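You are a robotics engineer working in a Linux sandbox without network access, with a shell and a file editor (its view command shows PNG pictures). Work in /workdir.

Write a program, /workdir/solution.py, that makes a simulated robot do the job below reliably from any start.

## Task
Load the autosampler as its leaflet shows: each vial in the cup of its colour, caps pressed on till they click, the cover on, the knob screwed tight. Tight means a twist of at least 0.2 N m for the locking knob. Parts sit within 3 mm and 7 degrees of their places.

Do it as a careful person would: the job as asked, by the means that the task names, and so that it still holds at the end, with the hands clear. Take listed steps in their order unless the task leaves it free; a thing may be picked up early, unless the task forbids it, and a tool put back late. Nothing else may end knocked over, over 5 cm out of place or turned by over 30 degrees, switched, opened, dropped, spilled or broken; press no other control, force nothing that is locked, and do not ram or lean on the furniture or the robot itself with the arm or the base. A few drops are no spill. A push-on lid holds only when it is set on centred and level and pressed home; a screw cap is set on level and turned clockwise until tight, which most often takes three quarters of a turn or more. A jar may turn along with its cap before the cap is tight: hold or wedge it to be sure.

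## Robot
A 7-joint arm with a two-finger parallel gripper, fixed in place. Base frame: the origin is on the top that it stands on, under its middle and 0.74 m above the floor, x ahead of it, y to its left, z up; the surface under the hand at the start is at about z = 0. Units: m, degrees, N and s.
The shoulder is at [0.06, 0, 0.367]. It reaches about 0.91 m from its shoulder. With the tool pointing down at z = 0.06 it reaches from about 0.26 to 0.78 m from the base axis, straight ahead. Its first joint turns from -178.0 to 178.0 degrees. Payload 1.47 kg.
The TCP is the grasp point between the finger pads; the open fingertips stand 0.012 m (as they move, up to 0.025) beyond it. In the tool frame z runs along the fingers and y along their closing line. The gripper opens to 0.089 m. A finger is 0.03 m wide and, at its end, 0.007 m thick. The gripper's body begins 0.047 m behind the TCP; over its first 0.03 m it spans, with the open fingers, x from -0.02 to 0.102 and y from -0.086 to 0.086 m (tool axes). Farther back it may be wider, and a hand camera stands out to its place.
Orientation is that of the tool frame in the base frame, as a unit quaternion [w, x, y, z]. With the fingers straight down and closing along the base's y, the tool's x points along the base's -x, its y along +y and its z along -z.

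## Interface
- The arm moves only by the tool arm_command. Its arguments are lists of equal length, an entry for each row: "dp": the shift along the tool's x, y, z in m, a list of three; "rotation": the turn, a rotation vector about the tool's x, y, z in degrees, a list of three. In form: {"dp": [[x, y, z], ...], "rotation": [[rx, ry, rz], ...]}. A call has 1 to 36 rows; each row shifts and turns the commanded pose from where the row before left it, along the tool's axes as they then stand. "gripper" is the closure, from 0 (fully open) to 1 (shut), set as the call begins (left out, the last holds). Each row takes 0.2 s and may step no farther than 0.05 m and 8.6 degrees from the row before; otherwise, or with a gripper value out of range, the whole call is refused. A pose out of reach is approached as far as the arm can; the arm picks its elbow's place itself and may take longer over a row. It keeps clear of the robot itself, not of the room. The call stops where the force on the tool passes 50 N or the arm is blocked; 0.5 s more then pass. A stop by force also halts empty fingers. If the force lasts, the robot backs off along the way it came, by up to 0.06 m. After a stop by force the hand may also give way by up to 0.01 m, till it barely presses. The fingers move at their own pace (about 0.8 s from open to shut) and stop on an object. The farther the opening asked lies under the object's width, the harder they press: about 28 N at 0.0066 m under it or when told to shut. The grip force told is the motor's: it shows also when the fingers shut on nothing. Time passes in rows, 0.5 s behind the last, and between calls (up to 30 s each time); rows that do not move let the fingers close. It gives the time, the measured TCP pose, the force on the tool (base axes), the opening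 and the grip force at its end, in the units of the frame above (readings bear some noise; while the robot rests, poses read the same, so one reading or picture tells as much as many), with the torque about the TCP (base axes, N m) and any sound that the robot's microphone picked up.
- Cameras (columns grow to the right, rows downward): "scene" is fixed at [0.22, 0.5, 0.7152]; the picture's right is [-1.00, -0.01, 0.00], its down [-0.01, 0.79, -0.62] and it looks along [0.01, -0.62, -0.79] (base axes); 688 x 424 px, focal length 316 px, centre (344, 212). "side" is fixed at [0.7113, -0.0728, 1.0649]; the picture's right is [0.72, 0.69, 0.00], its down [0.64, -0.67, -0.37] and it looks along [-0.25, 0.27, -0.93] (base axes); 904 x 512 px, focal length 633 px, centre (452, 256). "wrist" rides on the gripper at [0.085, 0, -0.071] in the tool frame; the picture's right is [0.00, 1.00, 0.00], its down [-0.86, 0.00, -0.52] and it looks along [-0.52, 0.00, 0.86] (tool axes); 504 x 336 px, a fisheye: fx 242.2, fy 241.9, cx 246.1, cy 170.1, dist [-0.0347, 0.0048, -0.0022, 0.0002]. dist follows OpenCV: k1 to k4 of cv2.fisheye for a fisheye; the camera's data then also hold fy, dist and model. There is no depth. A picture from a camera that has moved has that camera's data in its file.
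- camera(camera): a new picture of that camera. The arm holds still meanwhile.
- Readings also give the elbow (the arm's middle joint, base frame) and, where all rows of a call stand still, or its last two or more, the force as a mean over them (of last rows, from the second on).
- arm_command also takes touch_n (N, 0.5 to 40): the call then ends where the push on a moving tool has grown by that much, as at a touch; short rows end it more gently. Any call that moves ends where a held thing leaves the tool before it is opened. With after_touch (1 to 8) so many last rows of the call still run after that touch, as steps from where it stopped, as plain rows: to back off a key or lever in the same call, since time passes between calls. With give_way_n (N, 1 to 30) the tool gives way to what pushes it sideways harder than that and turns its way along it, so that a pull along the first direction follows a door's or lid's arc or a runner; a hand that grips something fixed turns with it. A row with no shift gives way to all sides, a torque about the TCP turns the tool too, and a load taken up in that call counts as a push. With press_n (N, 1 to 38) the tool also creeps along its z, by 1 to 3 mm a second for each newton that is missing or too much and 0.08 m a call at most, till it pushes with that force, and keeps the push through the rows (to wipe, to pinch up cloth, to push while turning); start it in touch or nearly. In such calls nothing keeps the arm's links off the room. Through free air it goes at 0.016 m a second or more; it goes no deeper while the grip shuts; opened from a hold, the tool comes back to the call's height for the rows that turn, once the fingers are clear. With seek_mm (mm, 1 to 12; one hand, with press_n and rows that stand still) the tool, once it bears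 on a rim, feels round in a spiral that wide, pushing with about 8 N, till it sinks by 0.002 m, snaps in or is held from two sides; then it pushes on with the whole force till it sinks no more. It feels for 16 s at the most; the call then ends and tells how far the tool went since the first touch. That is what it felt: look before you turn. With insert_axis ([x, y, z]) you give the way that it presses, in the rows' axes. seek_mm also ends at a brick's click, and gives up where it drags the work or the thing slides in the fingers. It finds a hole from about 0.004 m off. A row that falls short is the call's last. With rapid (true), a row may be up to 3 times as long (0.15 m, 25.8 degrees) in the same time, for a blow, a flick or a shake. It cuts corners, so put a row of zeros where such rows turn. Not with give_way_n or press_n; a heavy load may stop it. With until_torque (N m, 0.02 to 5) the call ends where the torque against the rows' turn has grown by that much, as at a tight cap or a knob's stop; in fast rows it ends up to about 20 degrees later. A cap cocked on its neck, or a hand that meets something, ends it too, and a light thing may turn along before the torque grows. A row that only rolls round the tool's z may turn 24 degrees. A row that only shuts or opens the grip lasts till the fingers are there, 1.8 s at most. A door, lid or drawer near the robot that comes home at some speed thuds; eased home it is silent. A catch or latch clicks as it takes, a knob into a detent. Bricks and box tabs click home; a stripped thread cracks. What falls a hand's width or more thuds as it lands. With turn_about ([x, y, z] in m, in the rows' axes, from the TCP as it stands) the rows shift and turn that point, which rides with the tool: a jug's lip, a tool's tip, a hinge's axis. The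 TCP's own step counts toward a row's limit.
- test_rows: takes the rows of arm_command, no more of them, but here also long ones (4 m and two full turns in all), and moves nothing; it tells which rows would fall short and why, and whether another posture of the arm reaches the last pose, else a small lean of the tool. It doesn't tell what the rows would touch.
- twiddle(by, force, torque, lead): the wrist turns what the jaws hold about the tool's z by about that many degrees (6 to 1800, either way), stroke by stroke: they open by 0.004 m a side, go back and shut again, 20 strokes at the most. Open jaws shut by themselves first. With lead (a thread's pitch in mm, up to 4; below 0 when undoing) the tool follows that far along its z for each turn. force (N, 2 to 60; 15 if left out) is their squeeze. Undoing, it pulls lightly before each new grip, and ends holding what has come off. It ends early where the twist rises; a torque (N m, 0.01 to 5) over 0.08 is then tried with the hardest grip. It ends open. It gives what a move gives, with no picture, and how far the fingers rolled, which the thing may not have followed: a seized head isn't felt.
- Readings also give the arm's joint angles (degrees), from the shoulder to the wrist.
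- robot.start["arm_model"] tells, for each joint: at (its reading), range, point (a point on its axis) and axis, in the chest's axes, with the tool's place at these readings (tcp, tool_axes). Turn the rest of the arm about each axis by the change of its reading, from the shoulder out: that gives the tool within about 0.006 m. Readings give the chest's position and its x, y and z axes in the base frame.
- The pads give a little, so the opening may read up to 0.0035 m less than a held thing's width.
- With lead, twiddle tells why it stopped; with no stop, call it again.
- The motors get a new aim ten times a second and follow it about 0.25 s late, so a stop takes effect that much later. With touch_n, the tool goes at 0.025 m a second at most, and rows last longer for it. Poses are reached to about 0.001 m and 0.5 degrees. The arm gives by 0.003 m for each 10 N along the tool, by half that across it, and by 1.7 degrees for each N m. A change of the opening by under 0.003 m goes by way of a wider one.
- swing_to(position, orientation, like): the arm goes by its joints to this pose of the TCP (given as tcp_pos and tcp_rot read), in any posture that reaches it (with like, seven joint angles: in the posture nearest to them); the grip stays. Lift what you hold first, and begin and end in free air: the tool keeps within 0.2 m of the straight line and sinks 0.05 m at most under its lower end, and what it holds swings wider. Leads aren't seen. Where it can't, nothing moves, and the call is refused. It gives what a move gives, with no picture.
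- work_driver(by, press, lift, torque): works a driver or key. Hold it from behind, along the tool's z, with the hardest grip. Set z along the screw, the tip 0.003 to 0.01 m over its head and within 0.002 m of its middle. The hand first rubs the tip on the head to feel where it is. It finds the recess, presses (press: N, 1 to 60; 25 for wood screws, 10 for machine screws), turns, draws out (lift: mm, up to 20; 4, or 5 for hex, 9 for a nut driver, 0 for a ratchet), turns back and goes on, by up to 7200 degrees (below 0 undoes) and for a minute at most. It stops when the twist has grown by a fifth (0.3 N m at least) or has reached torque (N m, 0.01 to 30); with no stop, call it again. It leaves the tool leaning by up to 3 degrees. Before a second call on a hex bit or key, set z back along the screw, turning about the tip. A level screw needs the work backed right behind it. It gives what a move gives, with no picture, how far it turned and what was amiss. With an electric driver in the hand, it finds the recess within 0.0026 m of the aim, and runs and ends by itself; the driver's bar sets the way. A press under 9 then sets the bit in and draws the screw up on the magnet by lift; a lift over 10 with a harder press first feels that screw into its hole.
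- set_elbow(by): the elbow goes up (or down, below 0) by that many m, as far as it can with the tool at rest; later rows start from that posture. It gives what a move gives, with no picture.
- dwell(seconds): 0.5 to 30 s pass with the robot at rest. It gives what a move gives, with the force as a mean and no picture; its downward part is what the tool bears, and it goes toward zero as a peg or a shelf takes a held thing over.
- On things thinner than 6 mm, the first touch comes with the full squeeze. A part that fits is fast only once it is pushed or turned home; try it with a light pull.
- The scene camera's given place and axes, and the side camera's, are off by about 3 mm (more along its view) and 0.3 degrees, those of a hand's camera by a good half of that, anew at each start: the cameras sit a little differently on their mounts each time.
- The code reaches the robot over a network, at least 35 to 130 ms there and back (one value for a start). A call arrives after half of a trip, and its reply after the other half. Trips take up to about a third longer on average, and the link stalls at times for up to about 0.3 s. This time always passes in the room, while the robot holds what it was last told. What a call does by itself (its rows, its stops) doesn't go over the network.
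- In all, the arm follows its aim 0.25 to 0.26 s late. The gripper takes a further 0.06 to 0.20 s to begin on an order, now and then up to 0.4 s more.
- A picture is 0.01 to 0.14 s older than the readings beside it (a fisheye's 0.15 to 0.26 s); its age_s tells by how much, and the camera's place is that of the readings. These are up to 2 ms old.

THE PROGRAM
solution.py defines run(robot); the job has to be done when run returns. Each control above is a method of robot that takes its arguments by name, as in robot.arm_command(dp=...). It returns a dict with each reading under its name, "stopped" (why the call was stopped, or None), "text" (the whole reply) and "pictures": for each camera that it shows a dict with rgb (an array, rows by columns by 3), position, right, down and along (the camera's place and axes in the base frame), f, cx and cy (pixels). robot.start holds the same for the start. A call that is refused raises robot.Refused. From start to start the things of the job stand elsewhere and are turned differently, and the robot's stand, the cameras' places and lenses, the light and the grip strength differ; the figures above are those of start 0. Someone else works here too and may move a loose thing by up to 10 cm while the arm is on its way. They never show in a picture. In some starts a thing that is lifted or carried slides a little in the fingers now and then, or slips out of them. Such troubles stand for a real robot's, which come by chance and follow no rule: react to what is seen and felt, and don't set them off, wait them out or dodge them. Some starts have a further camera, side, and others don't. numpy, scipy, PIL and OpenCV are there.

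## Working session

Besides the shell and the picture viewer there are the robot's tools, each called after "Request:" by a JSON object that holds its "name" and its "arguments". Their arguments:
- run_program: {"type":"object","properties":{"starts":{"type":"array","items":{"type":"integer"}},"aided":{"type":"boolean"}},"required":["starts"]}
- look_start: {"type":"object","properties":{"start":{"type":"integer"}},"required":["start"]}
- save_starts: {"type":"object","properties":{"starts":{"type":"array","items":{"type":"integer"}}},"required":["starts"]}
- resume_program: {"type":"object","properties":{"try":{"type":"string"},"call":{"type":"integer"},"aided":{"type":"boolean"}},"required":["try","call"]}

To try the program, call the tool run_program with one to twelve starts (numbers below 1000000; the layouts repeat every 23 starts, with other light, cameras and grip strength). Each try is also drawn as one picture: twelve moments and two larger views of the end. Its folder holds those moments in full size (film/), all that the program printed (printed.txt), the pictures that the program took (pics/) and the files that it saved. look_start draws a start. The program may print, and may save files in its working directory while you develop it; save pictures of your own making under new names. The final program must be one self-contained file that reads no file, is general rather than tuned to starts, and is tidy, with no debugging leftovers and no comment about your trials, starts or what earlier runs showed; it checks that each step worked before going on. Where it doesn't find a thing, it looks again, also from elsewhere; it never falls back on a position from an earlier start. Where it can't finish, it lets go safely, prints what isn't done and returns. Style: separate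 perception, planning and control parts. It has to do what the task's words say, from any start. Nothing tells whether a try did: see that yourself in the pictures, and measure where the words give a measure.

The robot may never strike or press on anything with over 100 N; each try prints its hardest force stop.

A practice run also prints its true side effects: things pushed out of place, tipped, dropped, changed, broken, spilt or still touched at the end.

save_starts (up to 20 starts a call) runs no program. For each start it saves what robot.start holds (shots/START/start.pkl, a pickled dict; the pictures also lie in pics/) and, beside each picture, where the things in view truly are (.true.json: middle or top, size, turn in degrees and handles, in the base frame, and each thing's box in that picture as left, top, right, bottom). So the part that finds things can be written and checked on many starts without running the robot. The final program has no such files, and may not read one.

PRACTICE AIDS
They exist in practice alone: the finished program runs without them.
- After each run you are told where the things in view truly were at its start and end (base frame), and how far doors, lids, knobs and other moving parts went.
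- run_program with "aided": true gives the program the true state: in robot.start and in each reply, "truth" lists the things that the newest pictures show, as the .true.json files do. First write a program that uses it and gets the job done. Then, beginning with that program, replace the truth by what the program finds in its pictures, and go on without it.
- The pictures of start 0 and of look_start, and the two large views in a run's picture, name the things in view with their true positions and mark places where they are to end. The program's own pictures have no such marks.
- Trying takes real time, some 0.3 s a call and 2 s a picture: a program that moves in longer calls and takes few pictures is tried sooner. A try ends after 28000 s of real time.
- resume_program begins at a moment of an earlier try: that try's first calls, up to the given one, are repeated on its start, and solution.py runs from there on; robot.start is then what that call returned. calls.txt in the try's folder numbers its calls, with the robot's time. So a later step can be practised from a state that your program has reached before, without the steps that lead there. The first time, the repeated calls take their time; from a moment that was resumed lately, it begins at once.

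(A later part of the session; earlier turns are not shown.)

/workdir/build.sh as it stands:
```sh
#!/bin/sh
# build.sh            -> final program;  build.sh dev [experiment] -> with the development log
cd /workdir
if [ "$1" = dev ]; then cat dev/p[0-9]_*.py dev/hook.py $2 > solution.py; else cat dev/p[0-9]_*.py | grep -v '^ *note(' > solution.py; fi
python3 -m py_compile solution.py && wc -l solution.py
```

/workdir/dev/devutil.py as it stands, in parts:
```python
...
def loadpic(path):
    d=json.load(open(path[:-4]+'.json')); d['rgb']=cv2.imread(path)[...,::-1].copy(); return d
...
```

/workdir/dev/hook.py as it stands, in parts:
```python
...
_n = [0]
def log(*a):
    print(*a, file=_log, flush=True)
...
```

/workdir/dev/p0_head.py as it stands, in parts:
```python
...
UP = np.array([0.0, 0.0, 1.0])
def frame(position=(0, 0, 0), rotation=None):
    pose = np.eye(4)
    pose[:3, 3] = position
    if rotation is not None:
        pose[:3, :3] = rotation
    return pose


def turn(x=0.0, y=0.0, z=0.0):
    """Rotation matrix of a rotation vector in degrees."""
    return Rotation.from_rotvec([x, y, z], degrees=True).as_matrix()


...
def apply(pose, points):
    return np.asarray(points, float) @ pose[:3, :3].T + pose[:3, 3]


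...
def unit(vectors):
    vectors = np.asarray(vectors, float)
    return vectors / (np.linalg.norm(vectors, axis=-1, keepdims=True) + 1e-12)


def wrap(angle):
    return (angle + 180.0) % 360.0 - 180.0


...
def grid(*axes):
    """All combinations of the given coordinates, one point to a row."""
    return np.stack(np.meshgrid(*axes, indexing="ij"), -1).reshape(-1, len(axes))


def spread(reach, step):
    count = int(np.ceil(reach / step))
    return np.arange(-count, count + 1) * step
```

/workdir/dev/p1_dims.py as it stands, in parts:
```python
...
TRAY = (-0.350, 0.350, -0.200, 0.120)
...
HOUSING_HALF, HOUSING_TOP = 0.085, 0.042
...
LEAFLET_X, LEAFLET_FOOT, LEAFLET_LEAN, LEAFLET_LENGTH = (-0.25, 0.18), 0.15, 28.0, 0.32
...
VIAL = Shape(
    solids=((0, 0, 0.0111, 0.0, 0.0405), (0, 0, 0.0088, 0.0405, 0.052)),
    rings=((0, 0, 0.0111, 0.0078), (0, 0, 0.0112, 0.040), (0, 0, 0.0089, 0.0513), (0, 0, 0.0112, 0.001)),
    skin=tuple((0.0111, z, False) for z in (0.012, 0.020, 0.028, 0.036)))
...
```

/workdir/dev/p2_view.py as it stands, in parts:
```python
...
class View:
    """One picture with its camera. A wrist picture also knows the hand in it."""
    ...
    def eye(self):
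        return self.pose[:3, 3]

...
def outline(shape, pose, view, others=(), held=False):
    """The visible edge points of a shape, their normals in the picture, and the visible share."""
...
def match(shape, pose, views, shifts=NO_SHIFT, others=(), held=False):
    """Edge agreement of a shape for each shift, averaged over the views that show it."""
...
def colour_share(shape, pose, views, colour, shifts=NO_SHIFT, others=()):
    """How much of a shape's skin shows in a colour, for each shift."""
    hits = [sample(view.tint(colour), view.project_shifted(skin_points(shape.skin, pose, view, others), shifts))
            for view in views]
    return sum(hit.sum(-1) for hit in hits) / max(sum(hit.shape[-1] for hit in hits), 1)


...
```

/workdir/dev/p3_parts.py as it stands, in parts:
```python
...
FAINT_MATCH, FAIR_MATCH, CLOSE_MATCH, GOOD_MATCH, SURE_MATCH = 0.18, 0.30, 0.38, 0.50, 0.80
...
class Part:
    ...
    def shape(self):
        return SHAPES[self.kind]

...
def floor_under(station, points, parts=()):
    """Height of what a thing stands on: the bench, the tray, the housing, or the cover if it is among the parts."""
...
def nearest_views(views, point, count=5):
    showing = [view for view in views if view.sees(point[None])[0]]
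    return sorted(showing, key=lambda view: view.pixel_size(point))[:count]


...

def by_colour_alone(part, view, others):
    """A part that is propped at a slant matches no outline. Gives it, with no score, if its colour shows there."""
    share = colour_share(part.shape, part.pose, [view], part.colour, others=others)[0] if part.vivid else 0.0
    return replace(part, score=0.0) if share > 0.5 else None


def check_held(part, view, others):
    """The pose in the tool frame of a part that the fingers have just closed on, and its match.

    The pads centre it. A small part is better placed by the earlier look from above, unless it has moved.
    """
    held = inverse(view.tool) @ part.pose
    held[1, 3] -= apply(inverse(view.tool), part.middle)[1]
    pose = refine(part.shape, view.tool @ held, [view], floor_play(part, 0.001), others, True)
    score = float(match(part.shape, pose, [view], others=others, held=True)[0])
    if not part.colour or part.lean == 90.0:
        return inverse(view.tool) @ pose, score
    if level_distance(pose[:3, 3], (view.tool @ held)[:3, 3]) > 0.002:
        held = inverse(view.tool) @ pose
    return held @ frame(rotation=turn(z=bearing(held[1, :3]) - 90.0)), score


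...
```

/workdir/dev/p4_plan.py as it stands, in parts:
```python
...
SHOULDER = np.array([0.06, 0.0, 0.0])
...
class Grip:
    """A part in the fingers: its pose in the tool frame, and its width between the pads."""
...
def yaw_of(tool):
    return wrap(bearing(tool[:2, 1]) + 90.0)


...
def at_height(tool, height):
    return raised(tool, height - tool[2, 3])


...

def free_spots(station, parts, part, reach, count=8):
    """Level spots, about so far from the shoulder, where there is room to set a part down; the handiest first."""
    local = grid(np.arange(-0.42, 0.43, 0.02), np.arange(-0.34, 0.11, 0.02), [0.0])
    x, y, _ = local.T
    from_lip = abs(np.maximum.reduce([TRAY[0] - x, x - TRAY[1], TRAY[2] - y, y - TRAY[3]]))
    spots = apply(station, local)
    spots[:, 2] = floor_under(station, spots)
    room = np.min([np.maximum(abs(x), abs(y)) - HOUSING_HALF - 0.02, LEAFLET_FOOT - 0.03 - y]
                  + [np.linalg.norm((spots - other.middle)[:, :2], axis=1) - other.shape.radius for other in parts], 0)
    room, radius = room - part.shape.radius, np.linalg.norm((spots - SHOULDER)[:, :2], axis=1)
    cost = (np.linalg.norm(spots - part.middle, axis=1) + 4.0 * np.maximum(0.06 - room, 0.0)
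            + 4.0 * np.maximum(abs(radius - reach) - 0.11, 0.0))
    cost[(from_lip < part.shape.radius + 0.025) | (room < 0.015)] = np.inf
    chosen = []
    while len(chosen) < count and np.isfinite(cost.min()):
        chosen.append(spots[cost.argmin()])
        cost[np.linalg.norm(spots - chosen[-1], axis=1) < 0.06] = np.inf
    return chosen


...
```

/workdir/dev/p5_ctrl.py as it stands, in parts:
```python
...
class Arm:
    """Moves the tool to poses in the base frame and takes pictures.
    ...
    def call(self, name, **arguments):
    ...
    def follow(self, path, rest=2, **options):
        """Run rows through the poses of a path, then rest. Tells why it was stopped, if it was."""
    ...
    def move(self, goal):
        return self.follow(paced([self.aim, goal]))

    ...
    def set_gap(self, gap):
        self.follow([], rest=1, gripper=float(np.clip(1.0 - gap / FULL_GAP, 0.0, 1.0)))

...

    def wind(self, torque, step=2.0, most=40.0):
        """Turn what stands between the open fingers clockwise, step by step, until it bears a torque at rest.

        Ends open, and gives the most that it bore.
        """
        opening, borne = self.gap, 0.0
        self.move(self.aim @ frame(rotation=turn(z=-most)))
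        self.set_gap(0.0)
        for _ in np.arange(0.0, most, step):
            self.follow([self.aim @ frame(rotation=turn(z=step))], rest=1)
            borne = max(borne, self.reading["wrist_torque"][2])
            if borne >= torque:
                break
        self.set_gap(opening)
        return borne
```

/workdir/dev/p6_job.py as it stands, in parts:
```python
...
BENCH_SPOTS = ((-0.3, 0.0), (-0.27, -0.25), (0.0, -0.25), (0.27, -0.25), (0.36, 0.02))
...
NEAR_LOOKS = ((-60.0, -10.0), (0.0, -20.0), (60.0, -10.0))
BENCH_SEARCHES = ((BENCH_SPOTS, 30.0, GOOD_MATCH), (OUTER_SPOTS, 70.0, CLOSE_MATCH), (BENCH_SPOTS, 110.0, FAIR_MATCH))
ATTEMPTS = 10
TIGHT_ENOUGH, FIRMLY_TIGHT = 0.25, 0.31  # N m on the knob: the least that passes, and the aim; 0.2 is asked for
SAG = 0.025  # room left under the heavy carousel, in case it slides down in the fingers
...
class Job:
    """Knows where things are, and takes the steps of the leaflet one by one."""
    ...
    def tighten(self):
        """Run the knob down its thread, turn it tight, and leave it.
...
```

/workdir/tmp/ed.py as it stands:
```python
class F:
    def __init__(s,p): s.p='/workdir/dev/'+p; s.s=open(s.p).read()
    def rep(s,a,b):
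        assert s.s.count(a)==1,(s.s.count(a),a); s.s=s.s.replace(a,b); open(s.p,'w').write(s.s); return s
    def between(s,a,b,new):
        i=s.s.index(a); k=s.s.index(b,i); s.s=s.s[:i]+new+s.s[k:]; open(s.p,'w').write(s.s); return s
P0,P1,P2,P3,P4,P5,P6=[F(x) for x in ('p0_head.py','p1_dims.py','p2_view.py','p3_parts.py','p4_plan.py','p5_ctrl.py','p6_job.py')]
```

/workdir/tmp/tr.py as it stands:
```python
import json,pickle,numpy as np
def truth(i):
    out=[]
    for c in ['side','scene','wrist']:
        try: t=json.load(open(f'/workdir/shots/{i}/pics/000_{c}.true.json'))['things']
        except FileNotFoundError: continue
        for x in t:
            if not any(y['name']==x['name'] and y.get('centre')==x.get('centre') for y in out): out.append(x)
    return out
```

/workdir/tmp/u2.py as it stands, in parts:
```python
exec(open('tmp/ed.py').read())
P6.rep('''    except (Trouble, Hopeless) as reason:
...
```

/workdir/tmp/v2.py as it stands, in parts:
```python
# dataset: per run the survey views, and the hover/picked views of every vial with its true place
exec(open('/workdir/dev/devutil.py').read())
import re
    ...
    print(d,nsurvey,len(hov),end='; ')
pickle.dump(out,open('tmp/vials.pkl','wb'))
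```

View /workdir/tmp/m1.png

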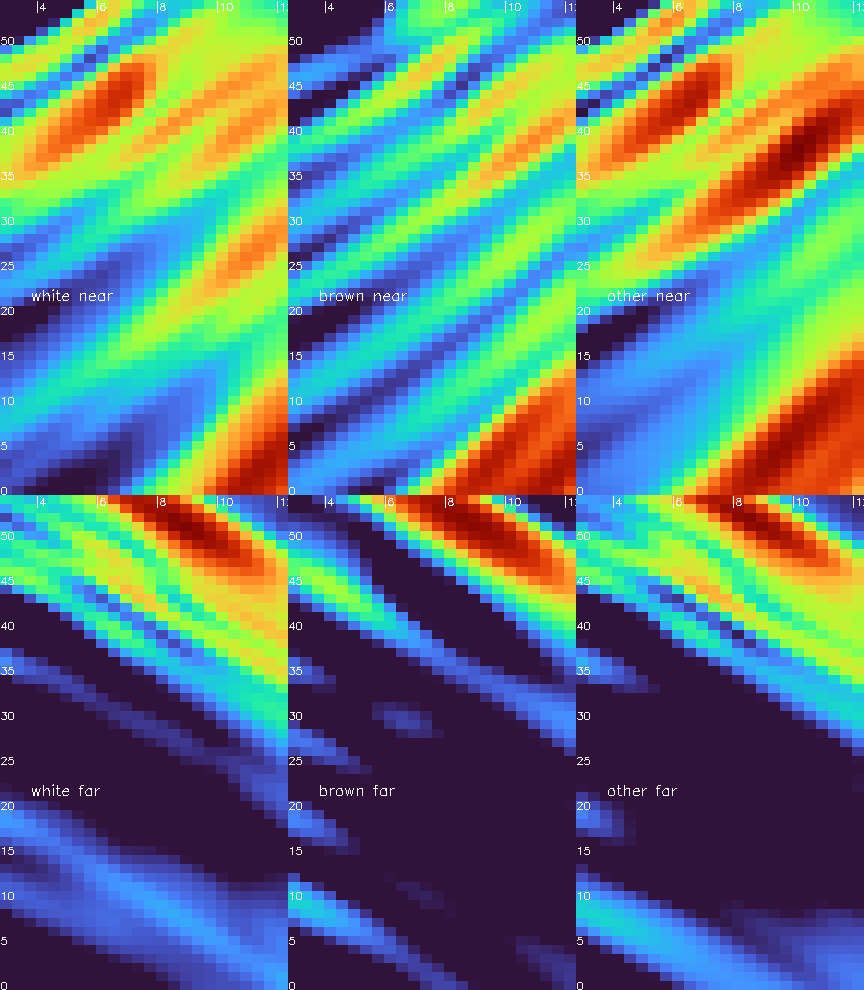

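```bash
cd /workdir && cat > tmp/v4.py <<'EOF'
exec(open('/workdir/dev/devutil.py').read())
import multiprocessing as mp
cv2.setNumThreads(1)
D=pickle.load(open('tmp/vials.pkl','rb'))
_contour=contour
EXTRA=[]
def contour(shape,eye,spacing):
    p,t=_contour(shape,eye,spacing)
    for r,z,near in (EXTRA if shape.height>0.05 and shape.radius<0.012 else []):
        a=np.linspace(0,2*np.pi,int(np.clip(6.3*r/spacing,10,90)),endpoint=False); o=np.stack([np.cos(a),np.sin(a),0*a],-1)
        if near: o=o[o@unit(eye*(1,1,0))>-0.1]
        p=np.concatenate([p,r*o+z*UP]); t=np.concatenate([t,np.cross(UP,o)])
    return p,t
VAR={'base':(VIAL,[]),'near':(VIAL,[(0.0067,0.044,1)]),'both':(VIAL,[(0.0069,0.044,0)]),
 'nolabel':(replace(VIAL,rings=VIAL.rings[1:]),[]),'nolab+near':(replace(VIAL,rings=VIAL.rings[1:]),[(0.0067,0.044,1)])}
def one(R):
    V=[View(loadpic(f),g,R['mount']) for f,g in zip(R['files'][1:R['n']],R['gaps'][1:])]
    out=[]
    for col,pic,p,t in R['hov']:
        v=View(loadpic(R['files'][pic-1]),R['gaps'][pic-1],R['mount']); nv=nearest_views(V,t+0.026*UP)
        row=[]
        for name,(sh,ex) in VAR.items():
            EXTRA[:]=ex
            S=grid(spread(0.008,0.0007),spread(0.008,0.0007),[0.0]); sc=match(sh,frame(t),[v],S); far=np.linalg.norm(S,axis=1)
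            s2=match(sh,frame(t),nv,S)
            row.append((sc[far<0.002].max(),sc[far<0.002].max()-sc[far>0.0035].max(),s2[far<0.002].max(),s2[far<0.002].max()-s2[far>0.0035].max()))
        out.append((R['s'],col,np.array(row)))
    return out
with mp.Pool(2) as pool: O=sum(pool.map(one,D,1),[])
np.set_printoptions(precision=2)
for c in ('white','brown','other'):
    A=np.array([r for s,col,r in O if (col if col in('white','brown') else 'other')==c])
    for k,name in enumerate(VAR): print(c,name.ljust(11),'hover',np.sort(A[:,k,0])[:3],'%.2f'%A[:,k,0].mean(),'margin',np.sort(A[:,k,1])[:4],'%.2f'%A[:,k,1].mean(),'survey',np.sort(A[:,k,2])[:4],'%.2f'%A[:,k,2].mean(),np.sort(A[:,k,3])[:2])
EOF
time OMP_NUM_THREADS=1 python3 tmp/v4.py
```

```text
white base        hover [0.39 0.47 0.54] 0.73 margin [-0.12  0.08  0.1   0.1 ] 0.18 survey [0.33 0.33 0.37 0.39] 0.57 [0.   0.03]
white near        hover [0.43 0.5  0.56] 0.74 margin [-0.07  0.1   0.13  0.13] 0.19 survey [0.34 0.35 0.37 0.39] 0.57 [0.02 0.05]
white both        hover [0.44 0.5  0.56] 0.72 margin [0.   0.14 0.14 0.15] 0.20 survey [0.31 0.32 0.36 0.36] 0.54 [0.01 0.05]
white nolabel     hover [0.38 0.45 0.56] 0.75 margin [-0.11  0.1   0.1   0.12] 0.21 survey [0.33 0.34 0.38 0.4 ] 0.60 [-0.01  0.  ]
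white nolab+near  hover [0.43 0.49 0.6 ] 0.75 margin [-0.05  0.13  0.13  0.15] 0.22 survey [0.34 0.35 0.38 0.4 ] 0.59 [0.01 0.04]
brown base        hover [0.51 0.56 0.56] 0.71 margin [-0.14  0.08  0.09  0.11] 0.19 survey [0.06 0.48 0.49 0.5 ] 0.62 [-0.14  0.08]
brown near        hover [0.45 0.54 0.54] 0.68 margin [-0.16  0.06  0.09  0.1 ] 0.17 survey [0.04 0.45 0.46 0.46] 0.58 [-0.14  0.06]
brown both        hover [0.42 0.47 0.47] 0.60 margin [-0.14  0.02  0.04  0.04] 0.12 survey [0.04 0.4  0.41 0.42] 0.54 [-0.15  0.04]
brown nolabel     hover [0.42 0.54 0.56] 0.70 margin [-0.25  0.04  0.04  0.05] 0.17 survey [0.03 0.46 0.5  0.5 ] 0.61 [-0.13  0.07]
brown nolab+near  hover [0.37 0.52 0.55] 0.67 margin [-0.27  0.03  0.05  0.07] 0.16 survey [0.02 0.44 0.44 0.45] 0.57 [-0.13  0.06]
other base        hover [0.56 0.57 0.59] 0.77 margin [0.06 0.07 0.07 0.07] 0.20 survey [0.45 0.49 0.5  0.5 ] 0.65 [0.01 0.01]
other near        hover [0.58 0.59 0.59] 0.77 margin [0.07 0.09 0.1  0.1 ] 0.22 survey [0.45 0.49 0.49 0.5 ] 0.64 [0.01 0.04]
other both        hover [0.57 0.59 0.59] 0.76 margin [0.06 0.08 0.09 0.09] 0.22 survey [0.45 0.47 0.47 0.48] 0.60 [0.   0.03]
other nolabel     hover [0.49 0.49 0.52] 0.76 margin [-0.    0.02  0.02  0.03] 0.18 survey [0.42 0.42 0.45 0.46] 0.63 [0.   0.01]
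other nolab+near  hover [0.51 0.52 0.53] 0.77 margin [0.05 0.06 0.06 0.06] 0.21 survey [0.42 0.43 0.43 0.45] 0.62 [0.   0.04]
real	0m18.200s
user	0m32.942s
sys	0m1.287s
```

```bash
cd /workdir && cat > tmp/v5.py <<'EOF'
import glob,re,collections,numpy as np
S=collections.defaultdict(list)
for d in sorted(glob.glob('runs/042_*')+glob.glob('runs/033_*')+glob.glob('runs/025_*')+glob.glob('runs/031_*')):
    if d.endswith('326'): continue
    for l in open(d+'/log.txt'):
        m=re.match(r'(hover|picked|seated|held|carousel) (?:(\w+) )?(vial|cap|cover|carousel|knob) was.*score ([-\d.]+)',l)
        if m: S[m.group(1),m.group(3),m.group(2)=='white'].append((float(m.group(4)),d[5:8]+'/'+d[14:]))
        m=re.match(r'(station|borne) ([\d.]+)',l)
        if m: S[m.group(1),'',False].append((float(m.group(2)),d[5:8]+'/'+d[14:]))
for k in sorted(S):
    v=sorted(S[k]); print(k,len(v),'med %.2f'%np.median([x[0] for x in v]),v[:4])
EOF
python3 tmp/v5.py; awk '/^SLOT orange knob/{f=1} f' runs/042_start315/log.txt | awk '/twidd/{f=1} f' | sed -E 's/ F \[[^]]*\]//; s/-> \[[^]]*\]//' | cut -c1-150
```

```text
('borne', '', False) 11 med 0.34 [(0.28, '042/315'), (0.31, '042/316'), (0.32, '042/325'), (0.33, '042/319')]
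('carousel', 'carousel', False) 55 med 0.75 [(0.51, '042/319'), (0.53, '042/319'), (0.53, '042/321'), (0.55, '042/318')]
('held', 'cap', False) 243 med 0.66 [(0.43, '033/313'), (0.46, '033/313'), (0.46, '042/322'), (0.46, '042/322')]
('held', 'cap', True) 36 med 0.54 [(0.28, '033/313'), (0.33, '042/322'), (0.34, '033/304'), (0.35, '025/102')]
('held', 'carousel', False) 38 med 0.73 [(0.67, '025/110'), (0.67, '033/307'), (0.67, '042/319'), (0.68, '025/104')]
('held', 'cover', False) 29 med 0.68 [(0.64, '033/314'), (0.64, '042/318'), (0.64, '042/322'), (0.65, '025/110')]
('held', 'knob', False) 27 med 0.58 [(0.49, '025/111'), (0.49, '042/322'), (0.5, '033/313'), (0.53, '033/304')]
('held', 'vial', False) 262 med 0.71 [(0.5, '025/110'), (0.54, '042/318'), (0.54, '042/318'), (0.54, '042/324')]
('held', 'vial', True) 38 med 0.63 [(0.56, '033/306'), (0.57, '031/4'), (0.57, '042/318'), (0.58, '031/2')]
('hover', 'cap', False) 387 med 0.90 [(0.38, '025/103'), (0.39, '025/103'), (0.39, '025/103'), (0.42, '025/108')]
('hover', 'cap', True) 52 med 0.89 [(0.65, '042/323'), (0.67, '042/320'), (0.7, '042/316'), (0.71, '033/307')]
('hover', 'carousel', False) 38 med 0.84 [(0.77, '042/320'), (0.78, '025/110'), (0.78, '042/325'), (0.8, '033/307')]
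('hover', 'cover', False) 29 med 0.94 [(0.91, '042/320'), (0.92, '033/306'), (0.92, '033/307'), (0.92, '042/324')]
('hover', 'knob', False) 69 med 0.86 [(0.51, '025/109'), (0.52, '025/109'), (0.52, '025/109'), (0.53, '025/109')]
('hover', 'vial', False) 305 med 0.76 [(0.49, '033/305'), (0.52, '025/106'), (0.55, '025/106'), (0.56, '033/307')]
('hover', 'vial', True) 45 med 0.75 [(0.47, '042/322'), (0.5, '042/323'), (0.54, '033/312'), (0.56, '031/4')]
('picked', 'cap', False) 351 med 0.76 [(0.27, '042/320'), (0.46, '025/102'), (0.49, '025/102'), (0.55, '042/321')]
('picked', 'cap', True) 48 med 0.60 [(0.47, '031/4'), (0.47, '042/316'), (0.48, '033/314'), (0.49, '025/103')]
('picked', 'carousel', False) 38 med 0.78 [(0.72, '042/325'), (0.74, '025/110'), (0.74, '042/320'), (0.75, '033/307')]
('picked', 'cover', False) 29 med 0.74 [(0.7, '042/320'), (0.71, '033/313'), (0.71, '042/318'), (0.71, '042/319')]
('picked', 'knob', False) 39 med 0.65 [(0.47, '042/318'), (0.5, '025/111'), (0.51, '033/314'), (0.53, '033/312')]
('picked', 'vial', False) 305 med 0.74 [(0.0, '025/101'), (0.0, '025/101'), (0.57, '033/305'), (0.59, '025/106')]
('picked', 'vial', True) 45 med 0.71 [(0.58, '033/303'), (0.58, '042/323'), (0.6, '031/1'), (0.6, '033/305')]
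('seated', 'cap', False) 221 med 0.79 [(0.09, '025/108'), (0.43, '025/108'), (0.67, '025/104'), (0.67, '042/321')]
('seated', 'cap', True) 33 med 0.73 [(0.54, '042/324'), (0.61, '033/314'), (0.62, '042/319'), (0.64, '042/321')]
('seated', 'carousel', False) 38 med 0.75 [(0.72, '025/110'), (0.72, '033/310'), (0.72, '042/319'), (0.72, '042/321')]
('seated', 'cover', False) 29 med 0.88 [(0.84, '042/322'), (0.86, '033/313'), (0.87, '025/111'), (0.87, '033/306')]
('seated', 'knob', False) 27 med 0.82 [(0.72, '033/307'), (0.75, '025/111'), (0.75, '042/318'), (0.76, '033/310')]
('seated', 'vial', False) 262 med 0.71 [(0.44, '042/318'), (0.46, '042/324'), (0.47, '025/110'), (0.48, '031/2')]
('seated', 'vial', True) 38 med 0.65 [(0.37, '033/314'), (0.47, '042/323'), (0.49, '033/306'), (0.5, '025/106')]
('station', '', False) 38 med 0.68 [(0.51, '042/316'), (0.59, '033/304'), (0.61, '025/105'), (0.61, '042/319')]
  #372 873.9 twidd n0 {'by': 1800, 'torque': 0.25, 'lead': 1.25}  r171 t0.2  g44.4/0 q3=-30 {'fingers rolled': 1090.0, 'strokes': 7}
  #373 875.0 arm_c n3   r171 t0.2  g44.4/0 q3=-30 
  #374 934.7 twidd n0 {'by': 1800, 'torque': 0.25, 'lead': 1.25}  r171 t0.3  g44.4/0 q3=-29 {'fingers rolled': 900.0, 'strokes': 6}
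  #375 935.8 arm_c n3   r171 t0.3  g44.4/0 q3=-29 
  #376 959.8 twidd n0 {'by': 1800, 'torque': 0.25, 'lead': 1.25}  r-124 t-0.6  g44.4/0 q3=-17 {'fingers rolled': 135.0, 'strokes': 3, 'stopped': 'the 
  #377 964.0 arm_c n18   r-84 t-1.0  g44.4/0 q3=-10 
  #378 965.7 arm_c n1 {'gripper': 1.0}  r-84 t-1.0 Tz-0.02 g29.4/22 q3=-10 
  #379 966.7 arm_c n2   r-86 t-1.0 Tz0.25 g29.4/22 q3=-10 
  #380 967.7 arm_c n2   r-88 t-1.0 Tz0.19 g29.4/22 q3=-10 
  #381 968.7 arm_c n2   r-90 t-1.2 Tz0.16 g29.4/22 q3=-11 
  #382 969.7 arm_c n2   r-92 t-1.2 Tz0.17 g29.4/22 q3=-11 
  #383 970.7 arm_c n2   r-93 t-1.1 Tz0.19 g29.4/22 q3=-11 
  #384 971.6 arm_c n2   r-96 t-1.1 Tz0.28 g29.3/22 q3=-12 
  #385 972.6 arm_c n2   r-98 t-1.2 Tz0.25 g29.3/22 q3=-12 
  #386 973.6 arm_c n2   r-99 t-0.9 Tz0.19 g29.3/22 q3=-12 
  #387 974.6 arm_c n2   r-102 t-1.0 Tz0.25 g29.8/22 q3=-13 
  #388 975.6 arm_c n2   r-103 t-1.1 Tz0.24 g29.8/22 q3=-13 
  #389 976.6 arm_c n2   r-106 t-1.0 Tz0.16 g29.8/22 q3=-13 
  #390 977.6 arm_c n2   r-108 t-1.0 Tz0.23 g29.9/22 q3=-14 
  #391 978.6 arm_c n2   r-110 t-1.1 Tz0.17 g29.9/22 q3=-14 
  #392 979.6 arm_c n2   r-112 t-0.8 Tz0.17 g29.9/22 q3=-15 
  #393 980.6 arm_c n2   r-114 t-0.8 Tz0.21 g29.9/22 q3=-15 
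  #394 981.6 arm_c n2   r-116 t-0.9 Tz0.15 g29.9/22 q3=-15 
  #395 982.6 arm_c n2   r-118 t-0.8 Tz0.07 g29.9/22 q3=-16 
  #396 983.6 arm_c n2   r-120 t-0.8 Tz0.12 g29.9/22 q3=-16 
  #397 984.6 arm_c n2   r-122 t-0.8 Tz0.08 g29.9/22 q3=-16 
  #398 985.6 arm_c n2   r-124 t-0.9 Tz0.14 g29.0/22 q3=-17 
  #399 986.8 arm_c n1 {'gripper': 0.501}  r-124 t-0.9  g44.2/0 q3=-17 
borne 0.28
  #400 989.4 arm_c n10   r-124 t-0.9  g44.2/0 q3=-18 
  #401 picture 104 rerr [-0.9 -0.5 -0. ] pose-aim [-0.6  0.1 -0.1]
seated orange knob was [582.6 123.  132. ] d [-0.1  0.1  0. ] rot [0. 0. 0.] score 0.83
  #402 992.0 arm_c n9   r-124 t-0.9  g44.2/0 q3=-19 
```

```bash
cd /workdir && cp -r dev old/dev_042 && cat > tmp/u3.py <<'EOF'
exec(open('tmp/ed.py').read())
P4.between('def free_spots(','    chosen = []','''def free_spots(station, parts, part, reach, count=8):
    """Level spots, about so far from the shoulder, where there is room to set a part down; the handiest first.

    They lie a little off the part's place, so that a new try sees it afresh, and for a white one on the dark tray.
    """
    local = grid(np.arange(-0.42, 0.43, 0.02), np.arange(-0.34, 0.11, 0.02), [0.0])
    x, y, _ = local.T
    beyond_tray = np.maximum.reduce([TRAY[0] - x, x - TRAY[1], TRAY[2] - y, y - TRAY[3]])
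    spots = apply(station, local)
    spots[:, 2] = floor_under(station, spots)
    room = np.min([np.maximum(abs(x), abs(y)) - HOUSING_HALF - 0.02, LEAFLET_FOOT - 0.03 - y]
                  + [np.linalg.norm((spots - other.middle)[:, :2], axis=1) - other.shape.radius for other in parts], 0)
    room, radius = room - part.shape.radius, np.linalg.norm((spots - SHOULDER)[:, :2], axis=1)
    cost = (abs(np.linalg.norm(spots - part.middle, axis=1) - 0.05) + 4.0 * np.maximum(0.06 - room, 0.0)
            + 4.0 * np.maximum(abs(radius - reach) - 0.11, 0.0) + 0.4 * (beyond_tray > 0) * (part.colour == "white"))
    cost[(abs(beyond_tray) < part.shape.radius + 0.025) | (room < 0.015)] = np.inf
''')
P3.between('def by_colour_alone(','def check_held(','''def by_colour_alone(part, view, others):
    """A part that is propped at a slant, or pale on a pale ground, matches no outline.

    Gives it, with no score, if its colour shows there.
    """
    share = colour_share(part.shape, part.pose, [view], part.colour, others=others)[0] if part.colour else 0.0
    return replace(part, score=0.0) if share > 0.5 else None


''')
P6.rep('(BENCH_SPOTS, 110.0, FAIR_MATCH))','(BENCH_SPOTS, 110.0, FAINT_MATCH))')
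EOF
python3 tmp/u3.py; cat > dev/e16.py <<'EOF'

def undo_curve(arm):
    arm.move(at_height(arm.aim, 0.1635))
    arm.set_gap(0.0); y0 = yaw_of(arm.pose); out = []
    for k in range(16):
        arm.follow([arm.aim @ frame(rotation=turn(z=-z)) for z in (1.0, 2.0, 3.0)], rest=0)
        out.append('%.0f:%.2f/%.1f' % (wrap(yaw_of(arm.pose) - y0), -arm.reading['wrist_torque'][2], arm.gap * 1e3))
    print('undo', ' '.join(out)); arm.set_gap(0.044)
def run(robot):
    global Kinematics
    Kinematics = lambda start: None
    job = Job.__new__(Job); job.arm = arm = Arm(robot)
    print('noise', [arm.call('dwell', seconds=0.5)['wrist_torque'][2] for _ in range(10)])
    undo_curve(arm)
    for extra in (0, 2):
        job.grip = Grip(Part("knob", np.eye(4)), np.eye(4), 0.03)
        job.tighten()
        arm.move(at_height(arm.aim, 0.1635))
        print('more', [arm.wind(0.31) for _ in range(extra)], arm.sounds)
        undo_curve(arm)
    print([l for l in open('log.txt') if l.startswith('borne')])
EOF
sh build.sh dev dev/e16.py
```

```text
2044 solution.py
```

Request:
{"name": "resume_program", "arguments": {"try": "042_start315", "call": 399}}

```text
start 315: the program ran to its end; ended at 1188 s after 137 calls; force stops 0; side effects: none; picture: runs/043_start315/film.png
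truly, at the start (base frame, m): vial carousel middle [0.735, 0.242, 0.039], turned -132.0 degrees; blank vial middle [0.446, 0.192, 0.032], turned 62.0 degrees; standard vial middle [0.459, 0.356, 0.026], turned 111.0 degrees; autosampler vial middle [0.659, 0.329, 0.032], turned 79.0 degrees; autosampler vial middle [0.388, 0.306, 0.026], turned 177.0 degrees; autosampler vial middle [0.509, 0.448, 0.026], turned -141.0 degrees; autosampler vial middle [0.635, 0.298, 0.032], turned 141.0 degrees; autosampler vial middle [0.466, 0.41, 0.026], turned -43.0 degrees; standard vial middle [0.622, 0.505, 0.026], turned 41.0 degrees; carousel cover middle [0.463, -0.032, 0.015], turned -135.0 degrees; snap cap middle [0.311, -0.171, 0.006], turned -11.0 degrees; snap cap middle [0.531, 0.291, 0.012], turned 54.0 degrees; snap cap middle [0.413, 0.266, 0.006], turned 44.0 degrees; snap cap middle [0.302, 0.088, 0.012], turned 7.0 degrees; snap cap middle [0.269, -0.031, 0.012], turned 41.0 degrees; snap cap middle [0.496, 0.22, 0.012], turned 150.0 degrees
truly, at the end (base frame, m): vial carousel middle [0.584, 0.123, 0.081], turned -135.0 degrees; blank vial middle [0.542, 0.166, 0.082], turned 39.0 degrees; standard vial middle [0.524, 0.124, 0.082], turned 81.0 degrees; autosampler vial middle [0.542, 0.081, 0.082], turned 55.0 degrees; autosampler vial middle [0.584, 0.064, 0.082], turned 94.0 degrees; autosampler vial middle [0.626, 0.081, 0.082], turned -176.0 degrees; autosampler vial middle [0.643, 0.123, 0.082], turned 127.0 degrees; autosampler vial middle [0.627, 0.166, 0.082], turned -73.0 degrees; standard vial middle [0.584, 0.183, 0.082], turned 57.0 degrees; carousel cover middle [0.584, 0.124, 0.123], turned -135.0 degrees; snap cap middle [0.542,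 0.166, 0.106], turned 49.0 degrees; snap cap middle [0.524, 0.124, 0.106], turned 54.0 degrees; snap cap middle [0.584, 0.064, 0.106], turned 88.0 degrees; snap cap middle [0.626, 0.081, 0.106], turned 51.0 degrees; snap cap middle [0.627, 0.166, 0.106], turned 40.0 degrees; snap cap middle [0.542, 0.081, 0.106], turned 67.0 degrees
noise [-0.02, 0.03, 0.0, 0.01, 0.01, -0.02, -0.02, 0.01, -0.01, 0.02]
undo 3:0.24/29.1 6:0.22/29.1 9:0.17/29.1 12:0.16/29.1 15:0.13/29.1 18:0.04/29.1 21:0.12/29.1 24:0.06/29.1 27:0.08/29.1 30:0.03/29.1 33:0.06/29.1 36:-0.00/29.1 39:0.03/29.1 42:0.02/29.1 45:-0.00/29.1 48:0.04/29.1
more [] []
undo 2:0.24/29.7 6:0.15/29.7 9:0.16/29.7 12:0.16/29.7 15:0.12/29.7 18:0.06/29.7 21:0.08/29.7 24:0.10/29.7 27:0.05/29.7 30:0.04/29.7 33:0.03/29.7 36:0.02/29.7 39:0.01/29.7 42:0.04/29.7 45:0.04/29.7 48:0.05/29.7
more [0.35, 0.28] []
undo 3:0.17/29.8 6:0.24/29.8 9:0.27/29.8 11:0.26/29.8 15:0.17/29.8 18:0.18/29.8 20:0.26/29.2 24:0.36/29.7 26:0.28/29.7 29:0.22/29.7 33:0.24/29.7 36:0.15/29.7 39:0.12/29.7 42:0.11/29.7 45:0.10/29.7 48:0.08/29.7
['borne 0.33\n', 'borne 0.27\n']
```

```bash
cd /workdir && cat > tmp/u4.py <<'EOF'
exec(open('tmp/ed.py').read())
i=P5.s.index('    def wind(')
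P5.rep(P5.s[i:],'''    def wind(self, torque, step=2.0, stroke=40.0, strokes=3):
        """Turn what stands between the open fingers clockwise, step by step, until it bears a torque at rest.

        Ends open, and gives the most that it bore over two steps running.
        """
        opening, borne = self.gap, 0.0
        for _ in range(strokes):
            self.move(self.aim @ frame(rotation=turn(z=-stroke)))
            self.set_gap(0.0)
            readings = [0.0]
            while borne < torque and len(readings) * step <= stroke:
                self.follow([self.aim @ frame(rotation=turn(z=step))], rest=1)
                readings.append(self.reading["wrist_torque"][2])
                borne = max(borne, np.mean(readings[-2:]))
            self.set_gap(opening)
            if borne >= torque:
                break
        return borne


''')
P6.rep('TIGHT_ENOUGH, FIRMLY_TIGHT = 0.25, 0.31','TIGHT_ENOUGH, FIRMLY_TIGHT = 0.25, 0.33')
EOF
python3 tmp/u4.py; cat > dev/e16.py <<'EOF'

def undo_curve(arm):
    arm.move(at_height(arm.aim, 0.1635))
    arm.set_gap(0.0); y0 = yaw_of(arm.pose); out = []
    for k in range(18):
        arm.follow([arm.aim @ frame(rotation=turn(z=-z)) for z in (1.0, 2.0, 3.0)], rest=0)
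        out.append('%.0f:%.2f' % (wrap(yaw_of(arm.pose) - y0), -arm.reading['wrist_torque'][2]))
    print('undo', ' '.join(out)); arm.set_gap(0.044)
def run(robot):
    global Kinematics
    Kinematics = lambda start: None
    job = Job.__new__(Job); job.arm = arm = Arm(robot)
    undo_curve(arm)
    for extra in range(4):
        job.grip = Grip(Part("knob", np.eye(4)), np.eye(4), 0.03)
        n = _n[0]; job.tighten(); print('calls', _n[0] - n, arm.sounds)
        undo_curve(arm)
    print([l for l in open('log.txt') if l.startswith('borne')])
EOF
sh build.sh dev dev/e16.py
```

```text
2044 solution.py
```

Request:
{"name": "resume_program", "arguments": {"try": "042_start315", "call": 399}}

```text
start 315: the program ran to its end; ended at 1543 s after 393 calls; force stops 0; side effects: none; picture: runs/044_start315/film.png
truly, at the start (base frame, m): vial carousel middle [0.735, 0.242, 0.039], turned -132.0 degrees; blank vial middle [0.446, 0.192, 0.032], turned 62.0 degrees; standard vial middle [0.459, 0.356, 0.026], turned 111.0 degrees; autosampler vial middle [0.659, 0.329, 0.032], turned 79.0 degrees; autosampler vial middle [0.388, 0.306, 0.026], turned 177.0 degrees; autosampler vial middle [0.509, 0.448, 0.026], turned -141.0 degrees; autosampler vial middle [0.635, 0.298, 0.032], turned 141.0 degrees; autosampler vial middle [0.466, 0.41, 0.026], turned -43.0 degrees; standard vial middle [0.622, 0.505, 0.026], turned 41.0 degrees; carousel cover middle [0.463, -0.032, 0.015], turned -135.0 degrees; snap cap middle [0.311, -0.171, 0.006], turned -11.0 degrees; snap cap middle [0.531, 0.291, 0.012], turned 54.0 degrees; snap cap middle [0.413, 0.266, 0.006], turned 44.0 degrees; snap cap middle [0.302, 0.088, 0.012], turned 7.0 degrees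; snap cap middle [0.269, -0.031, 0.012], turned 41.0 degrees; snap cap middle [0.496, 0.22, 0.012], turned 150.0 degrees
truly, at the end (base frame, m): vial carousel middle [0.583, 0.124, 0.081], turned -135.0 degrees; blank vial middle [0.541, 0.167, 0.082], turned 39.0 degrees; standard vial middle [0.524, 0.125, 0.082], turned 81.0 degrees; autosampler vial middle [0.541, 0.082, 0.082], turned 55.0 degrees; autosampler vial middle [0.583, 0.064, 0.082], turned 94.0 degrees; autosampler vial middle [0.626, 0.081, 0.082], turned -176.0 degrees; autosampler vial middle [0.643, 0.124, 0.082], turned 127.0 degrees; autosampler vial middle [0.627, 0.167, 0.082], turned -73.0 degrees; standard vial middle [0.583, 0.184, 0.082], turned 56.0 degrees; carousel cover middle [0.583, 0.125, 0.123], turned -136.0 degrees; snap cap middle [0.541, 0.167, 0.106], turned 49.0 degrees; snap cap middle [0.524, 0.125, 0.106], turned 54.0 degrees; snap cap middle [0.583, 0.064, 0.106], turned 88.0 degrees; snap cap middle [0.626, 0.081, 0.106], turned 51.0 degrees; snap cap middle [0.627, 0.167, 0.106], turned 40.0 degrees; snap cap middle [0.541, 0.082, 0.106], turned 66.0 degrees
undo 3:0.30 6:0.25 9:0.19 12:0.09 15:0.13 18:0.11 21:0.06 24:0.07 27:0.06 30:0.04 33:-0.00 36:0.03 39:0.11 42:0.03 45:0.06 48:0.05 51:0.04 54:0.03
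calls 72 []
undo 2:0.22 5:0.25 9:0.13 11:0.19 15:0.17 18:0.14 20:0.11 23:0.14 27:0.22 29:0.23 33:0.36 36:0.23 38:0.24 41:0.21 44:0.27 47:0.18 50:0.26 53:0.25
calls 72 []
undo 3:0.27 5:0.30 8:0.20 12:0.14 15:0.19 18:0.21 21:0.08 24:0.14 27:0.11 30:0.15 33:0.18 35:0.21 39:0.21 41:0.23 44:0.21 47:0.34 51:0.29 53:0.27
calls 72 []
undo 3:0.29 5:0.30 8:0.30 12:0.27 15:0.24 18:0.18 21:0.17 24:0.12 27:0.16 30:0.18 33:0.23 36:0.23 39:0.31 41:0.21 45:0.18 48:0.18 50:0.20 54:0.28
calls 72 []
undo 3:0.19 6:0.25 8:0.23 12:0.17 15:0.18 18:0.24 21:0.17 24:0.10 27:0.10 30:0.11 33:0.17 36:0.23 39:0.22 42:0.24 45:0.24 48:0.15 51:0.14 54:0.31
['borne 0.305\n', 'borne 0.325\n', 'borne 0.32\n', 'borne 0.31\n']
```

```bash
cd /workdir && sh build.sh && awk 'length>120' solution.py; sh build.sh dev
```

```text
1980 solution.py
2026 solution.py
```

Request:
{"name": "run_program", "arguments": {"starts": [326,305,312]}}

```text
start 326: the program ran to its end; ended at 1014 s after 431 calls; force stops 0; side effects: as cap7 on the floor; picture: runs/045_start326/film.png
truly, at the start (base frame, m): vial carousel middle [0.705, -0.35, 0.039], turned 180.0 degrees; blank vial middle [0.554, -0.027, 0.026], turned 45.0 degrees; standard vial middle [0.645, -0.067, 0.026], turned 177.0 degrees; autosampler vial middle [0.516, -0.15, 0.032], turned -44.0 degrees; autosampler vial middle [0.82, -0.27, 0.032], turned 67.0 degrees; autosampler vial middle [0.549, -0.206, 0.032], turned -147.0 degrees; autosampler vial middle [0.776, -0.182, 0.032], turned -97.0 degrees; autosampler vial middle [0.602, -0.166, 0.032], turned -132.0 degrees; standard vial middle [0.703, -0.038, 0.026], turned -44.0 degrees; carousel cover middle [0.305, -0.35, 0.015], turned 180.0 degrees; snap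 cap middle [0.106, -0.357, 0.006], turned -80.0 degrees; snap cap middle [0.642, -0.184, 0.012], turned 91.0 degrees; snap cap middle [0.188, -0.403, 0.012], turned 46.0 degrees; snap cap middle [0.431, -0.048, 0.006], turned -85.0 degrees; snap cap middle [0.375, -0.083, 0.006], turned 175.0 degrees; snap cap middle [0.377, -0.028, 0.006], turned -147.0 degrees
truly, at the end (base frame, m): vial carousel middle [0.5, -0.325, 0.081], turned 180.0 degrees; blank vial middle [0.501, -0.265, 0.082], turned 9.0 degrees; standard vial middle [0.458, -0.283, 0.082], turned 157.0 degrees; autosampler vial middle [0.441, -0.324, 0.082], turned -67.0 degrees; autosampler vial middle [0.458, -0.367, 0.082], turned -2.0 degrees; autosampler vial middle [0.5, -0.385, 0.082], turned 176.0 degrees; autosampler vial middle [0.543, -0.368, 0.082], turned -113.0 degrees; autosampler vial middle [0.56, -0.325, 0.082], turned -148.0 degrees; standard vial middle [0.544, -0.283, 0.082], turned -60.0 degrees; carousel cover middle [0.305, -0.35, 0.015], turned -180.0 degrees; snap cap middle [0.501, -0.265, 0.106], turned -27.0 degrees; snap cap middle [0.458, -0.283, 0.106], turned 52.0 degrees; snap cap middle [0.5, -0.385, 0.106], turned 83.0 degrees; snap cap middle [0.458, -0.367, 0.106], turned -122.0 degrees; snap cap middle [0.441, -0.324, 0.106], turned 152.0 degrees; snap cap middle [0.543, -0.368, 0.106], turned -163.0 degrees
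blue cap at cup 4: it has slid in the fingers
red cap at cup 8: it slipped out of the fingers
Stopped: it is nowhere to be seen. Not done: red cap at cup 8, cover, orange knob

start 305: the program ran to its end; ended at 968 s after 391 calls; force stops 0; side effects: none; picture: runs/045_start305/film.png
truly, at the start (base frame, m): vial carousel middle [0.746, 0.18, 0.039], turned -135.0 degrees; blank vial middle [0.438, 0.272, 0.026], turned -93.0 degrees; standard vial middle [0.527, 0.336, 0.011], turned -144.0 degrees; autosampler vial middle [0.548, 0.189, 0.032], turned 141.0 degrees; autosampler vial middle [0.411, 0.011, 0.032], turned 150.0 degrees; autosampler vial middle [0.45, 0.326, 0.026], turned -132.0 degrees; autosampler vial middle [0.525, 0.425, 0.026], turned 97.0 degrees; autosampler vial middle [0.829, 0.261, 0.032], turned 55.0 degrees; standard vial middle [0.656, 0.291, 0.032], turned -123.0 degrees; carousel cover middle [0.463, -0.103, 0.015], turned -135.0 degrees; snap cap middle [0.38, -0.207, 0.012], turned 106.0 degrees; snap cap middle [0.344, 0.073, 0.012], turned -59.0 degrees; snap cap middle [0.401, 0.24, 0.006], turned -161.0 degrees; snap cap middle [0.343, -0.151, 0.012], turned -30.0 degrees; snap cap middle [0.419, 0.2, 0.006], turned 37.0 degrees; snap cap middle [0.419, 0.112, 0.012], turned 45.0 degrees
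truly, at the end (base frame, m): vial carousel middle [0.584, 0.053, 0.081], turned -134.0 degrees; blank vial middle [0.541, 0.094, 0.082], turned -120.0 degrees; standard vial middle [0.584, 0.113, 0.082], turned 5.0 degrees; autosampler vial middle [0.542, 0.01, 0.082], turned 111.0 degrees; autosampler vial middle [0.585, -0.007, 0.082], turned 120.0 degrees; autosampler vial middle [0.627, 0.011, 0.082], turned -169.0 degrees; autosampler vial middle [0.643, 0.053, 0.082], turned 68.0 degrees; autosampler vial middle [0.626, 0.095, 0.082], turned 40.0 degrees; standard vial middle [0.524, 0.052, 0.082], turned -153.0 degrees; carousel cover middle [0.584, 0.053, 0.123], turned -135.0 degrees; snap cap middle [0.541, 0.094, 0.106], turned 100.0 degrees; snap cap middle [0.524, 0.052, 0.106], turned 9.0 degrees; snap cap middle [0.627, 0.011, 0.106], turned 163.0 degrees; snap cap middle [0.643, 0.053, 0.106], turned 1.0 degrees; snap cap middle [0.585, -0.007, 0.106], turned 81.0 degrees; snap cap middle [0.542, 0.01, 0.106], turned 38.0 degrees
red cap at cup 8: the fingers did not close on it
The autosampler is loaded.

start 312: the program ran to its end; ended at 979 s after 406 calls; force stops 0; side effects: none; picture: runs/045_start312/film.png
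truly, at the start (base frame, m): vial carousel middle [0.746, 0.251, 0.039], turned -135.0 degrees; blank vial middle [0.42, 0.47, 0.026], turned -169.0 degrees; standard vial middle [0.494, 0.25, 0.032], turned 130.0 degrees; autosampler vial middle [0.783, 0.37, 0.032], turned 178.0 degrees; autosampler vial middle [0.448, 0.199, 0.032], turned 6.0 degrees; autosampler vial middle [0.379, 0.158, 0.032], turned -137.0 degrees; autosampler vial middle [0.438, 0.365, 0.026], turned 10.0 degrees; autosampler vial middle [0.732, 0.389, 0.032], turned 138.0 degrees; standard vial middle [0.536, 0.464, 0.026], turned -73.0 degrees; carousel cover middle [0.463, -0.032, 0.015], turned -135.0 degrees; snap cap middle [0.263, 0.038, 0.012], turned -120.0 degrees; snap cap middle [0.556, 0.27, 0.012], turned -18.0 degrees; snap cap middle [0.514, 0.292, 0.012], turned 83.0 degrees; snap cap middle [0.279, -0.154, 0.006], turned 81.0 degrees; snap cap middle [0.183, 0.218, 0.006], turned 132.0 degrees; snap cap middle [0.255, 0.236, 0.006], turned -99.0 degrees
truly, at the end (base frame, m): vial carousel middle [0.584, 0.124, 0.081], turned -135.0 degrees; blank vial middle [0.542, 0.166, 0.082], turned 146.0 degrees; standard vial middle [0.524, 0.124, 0.082], turned 114.0 degrees; autosampler vial middle [0.541, 0.082, 0.082], turned 169.0 degrees; autosampler vial middle [0.583, 0.064, 0.082], turned -62.0 degrees; autosampler vial middle [0.626, 0.081, 0.082], turned -159.0 degrees; autosampler vial middle [0.644, 0.123, 0.082], turned -20.0 degrees; autosampler vial middle [0.626, 0.166, 0.082], turned 131.0 degrees; standard vial middle [0.584, 0.184, 0.082], turned -65.0 degrees; carousel cover middle [0.584, 0.124, 0.123], turned -135.0 degrees; snap cap middle [0.542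, 0.166, 0.106], turned -105.0 degrees; snap cap middle [0.524, 0.124, 0.106], turned 36.0 degrees; snap cap middle [0.541, 0.082, 0.106], turned 112.0 degrees; snap cap middle [0.626, 0.166, 0.106], turned 126.0 degrees; snap cap middle [0.644, 0.123, 0.106], turned 124.0 degrees; snap cap middle [0.626, 0.081, 0.106], turned -144.0 degrees
The autosampler is loaded.
```

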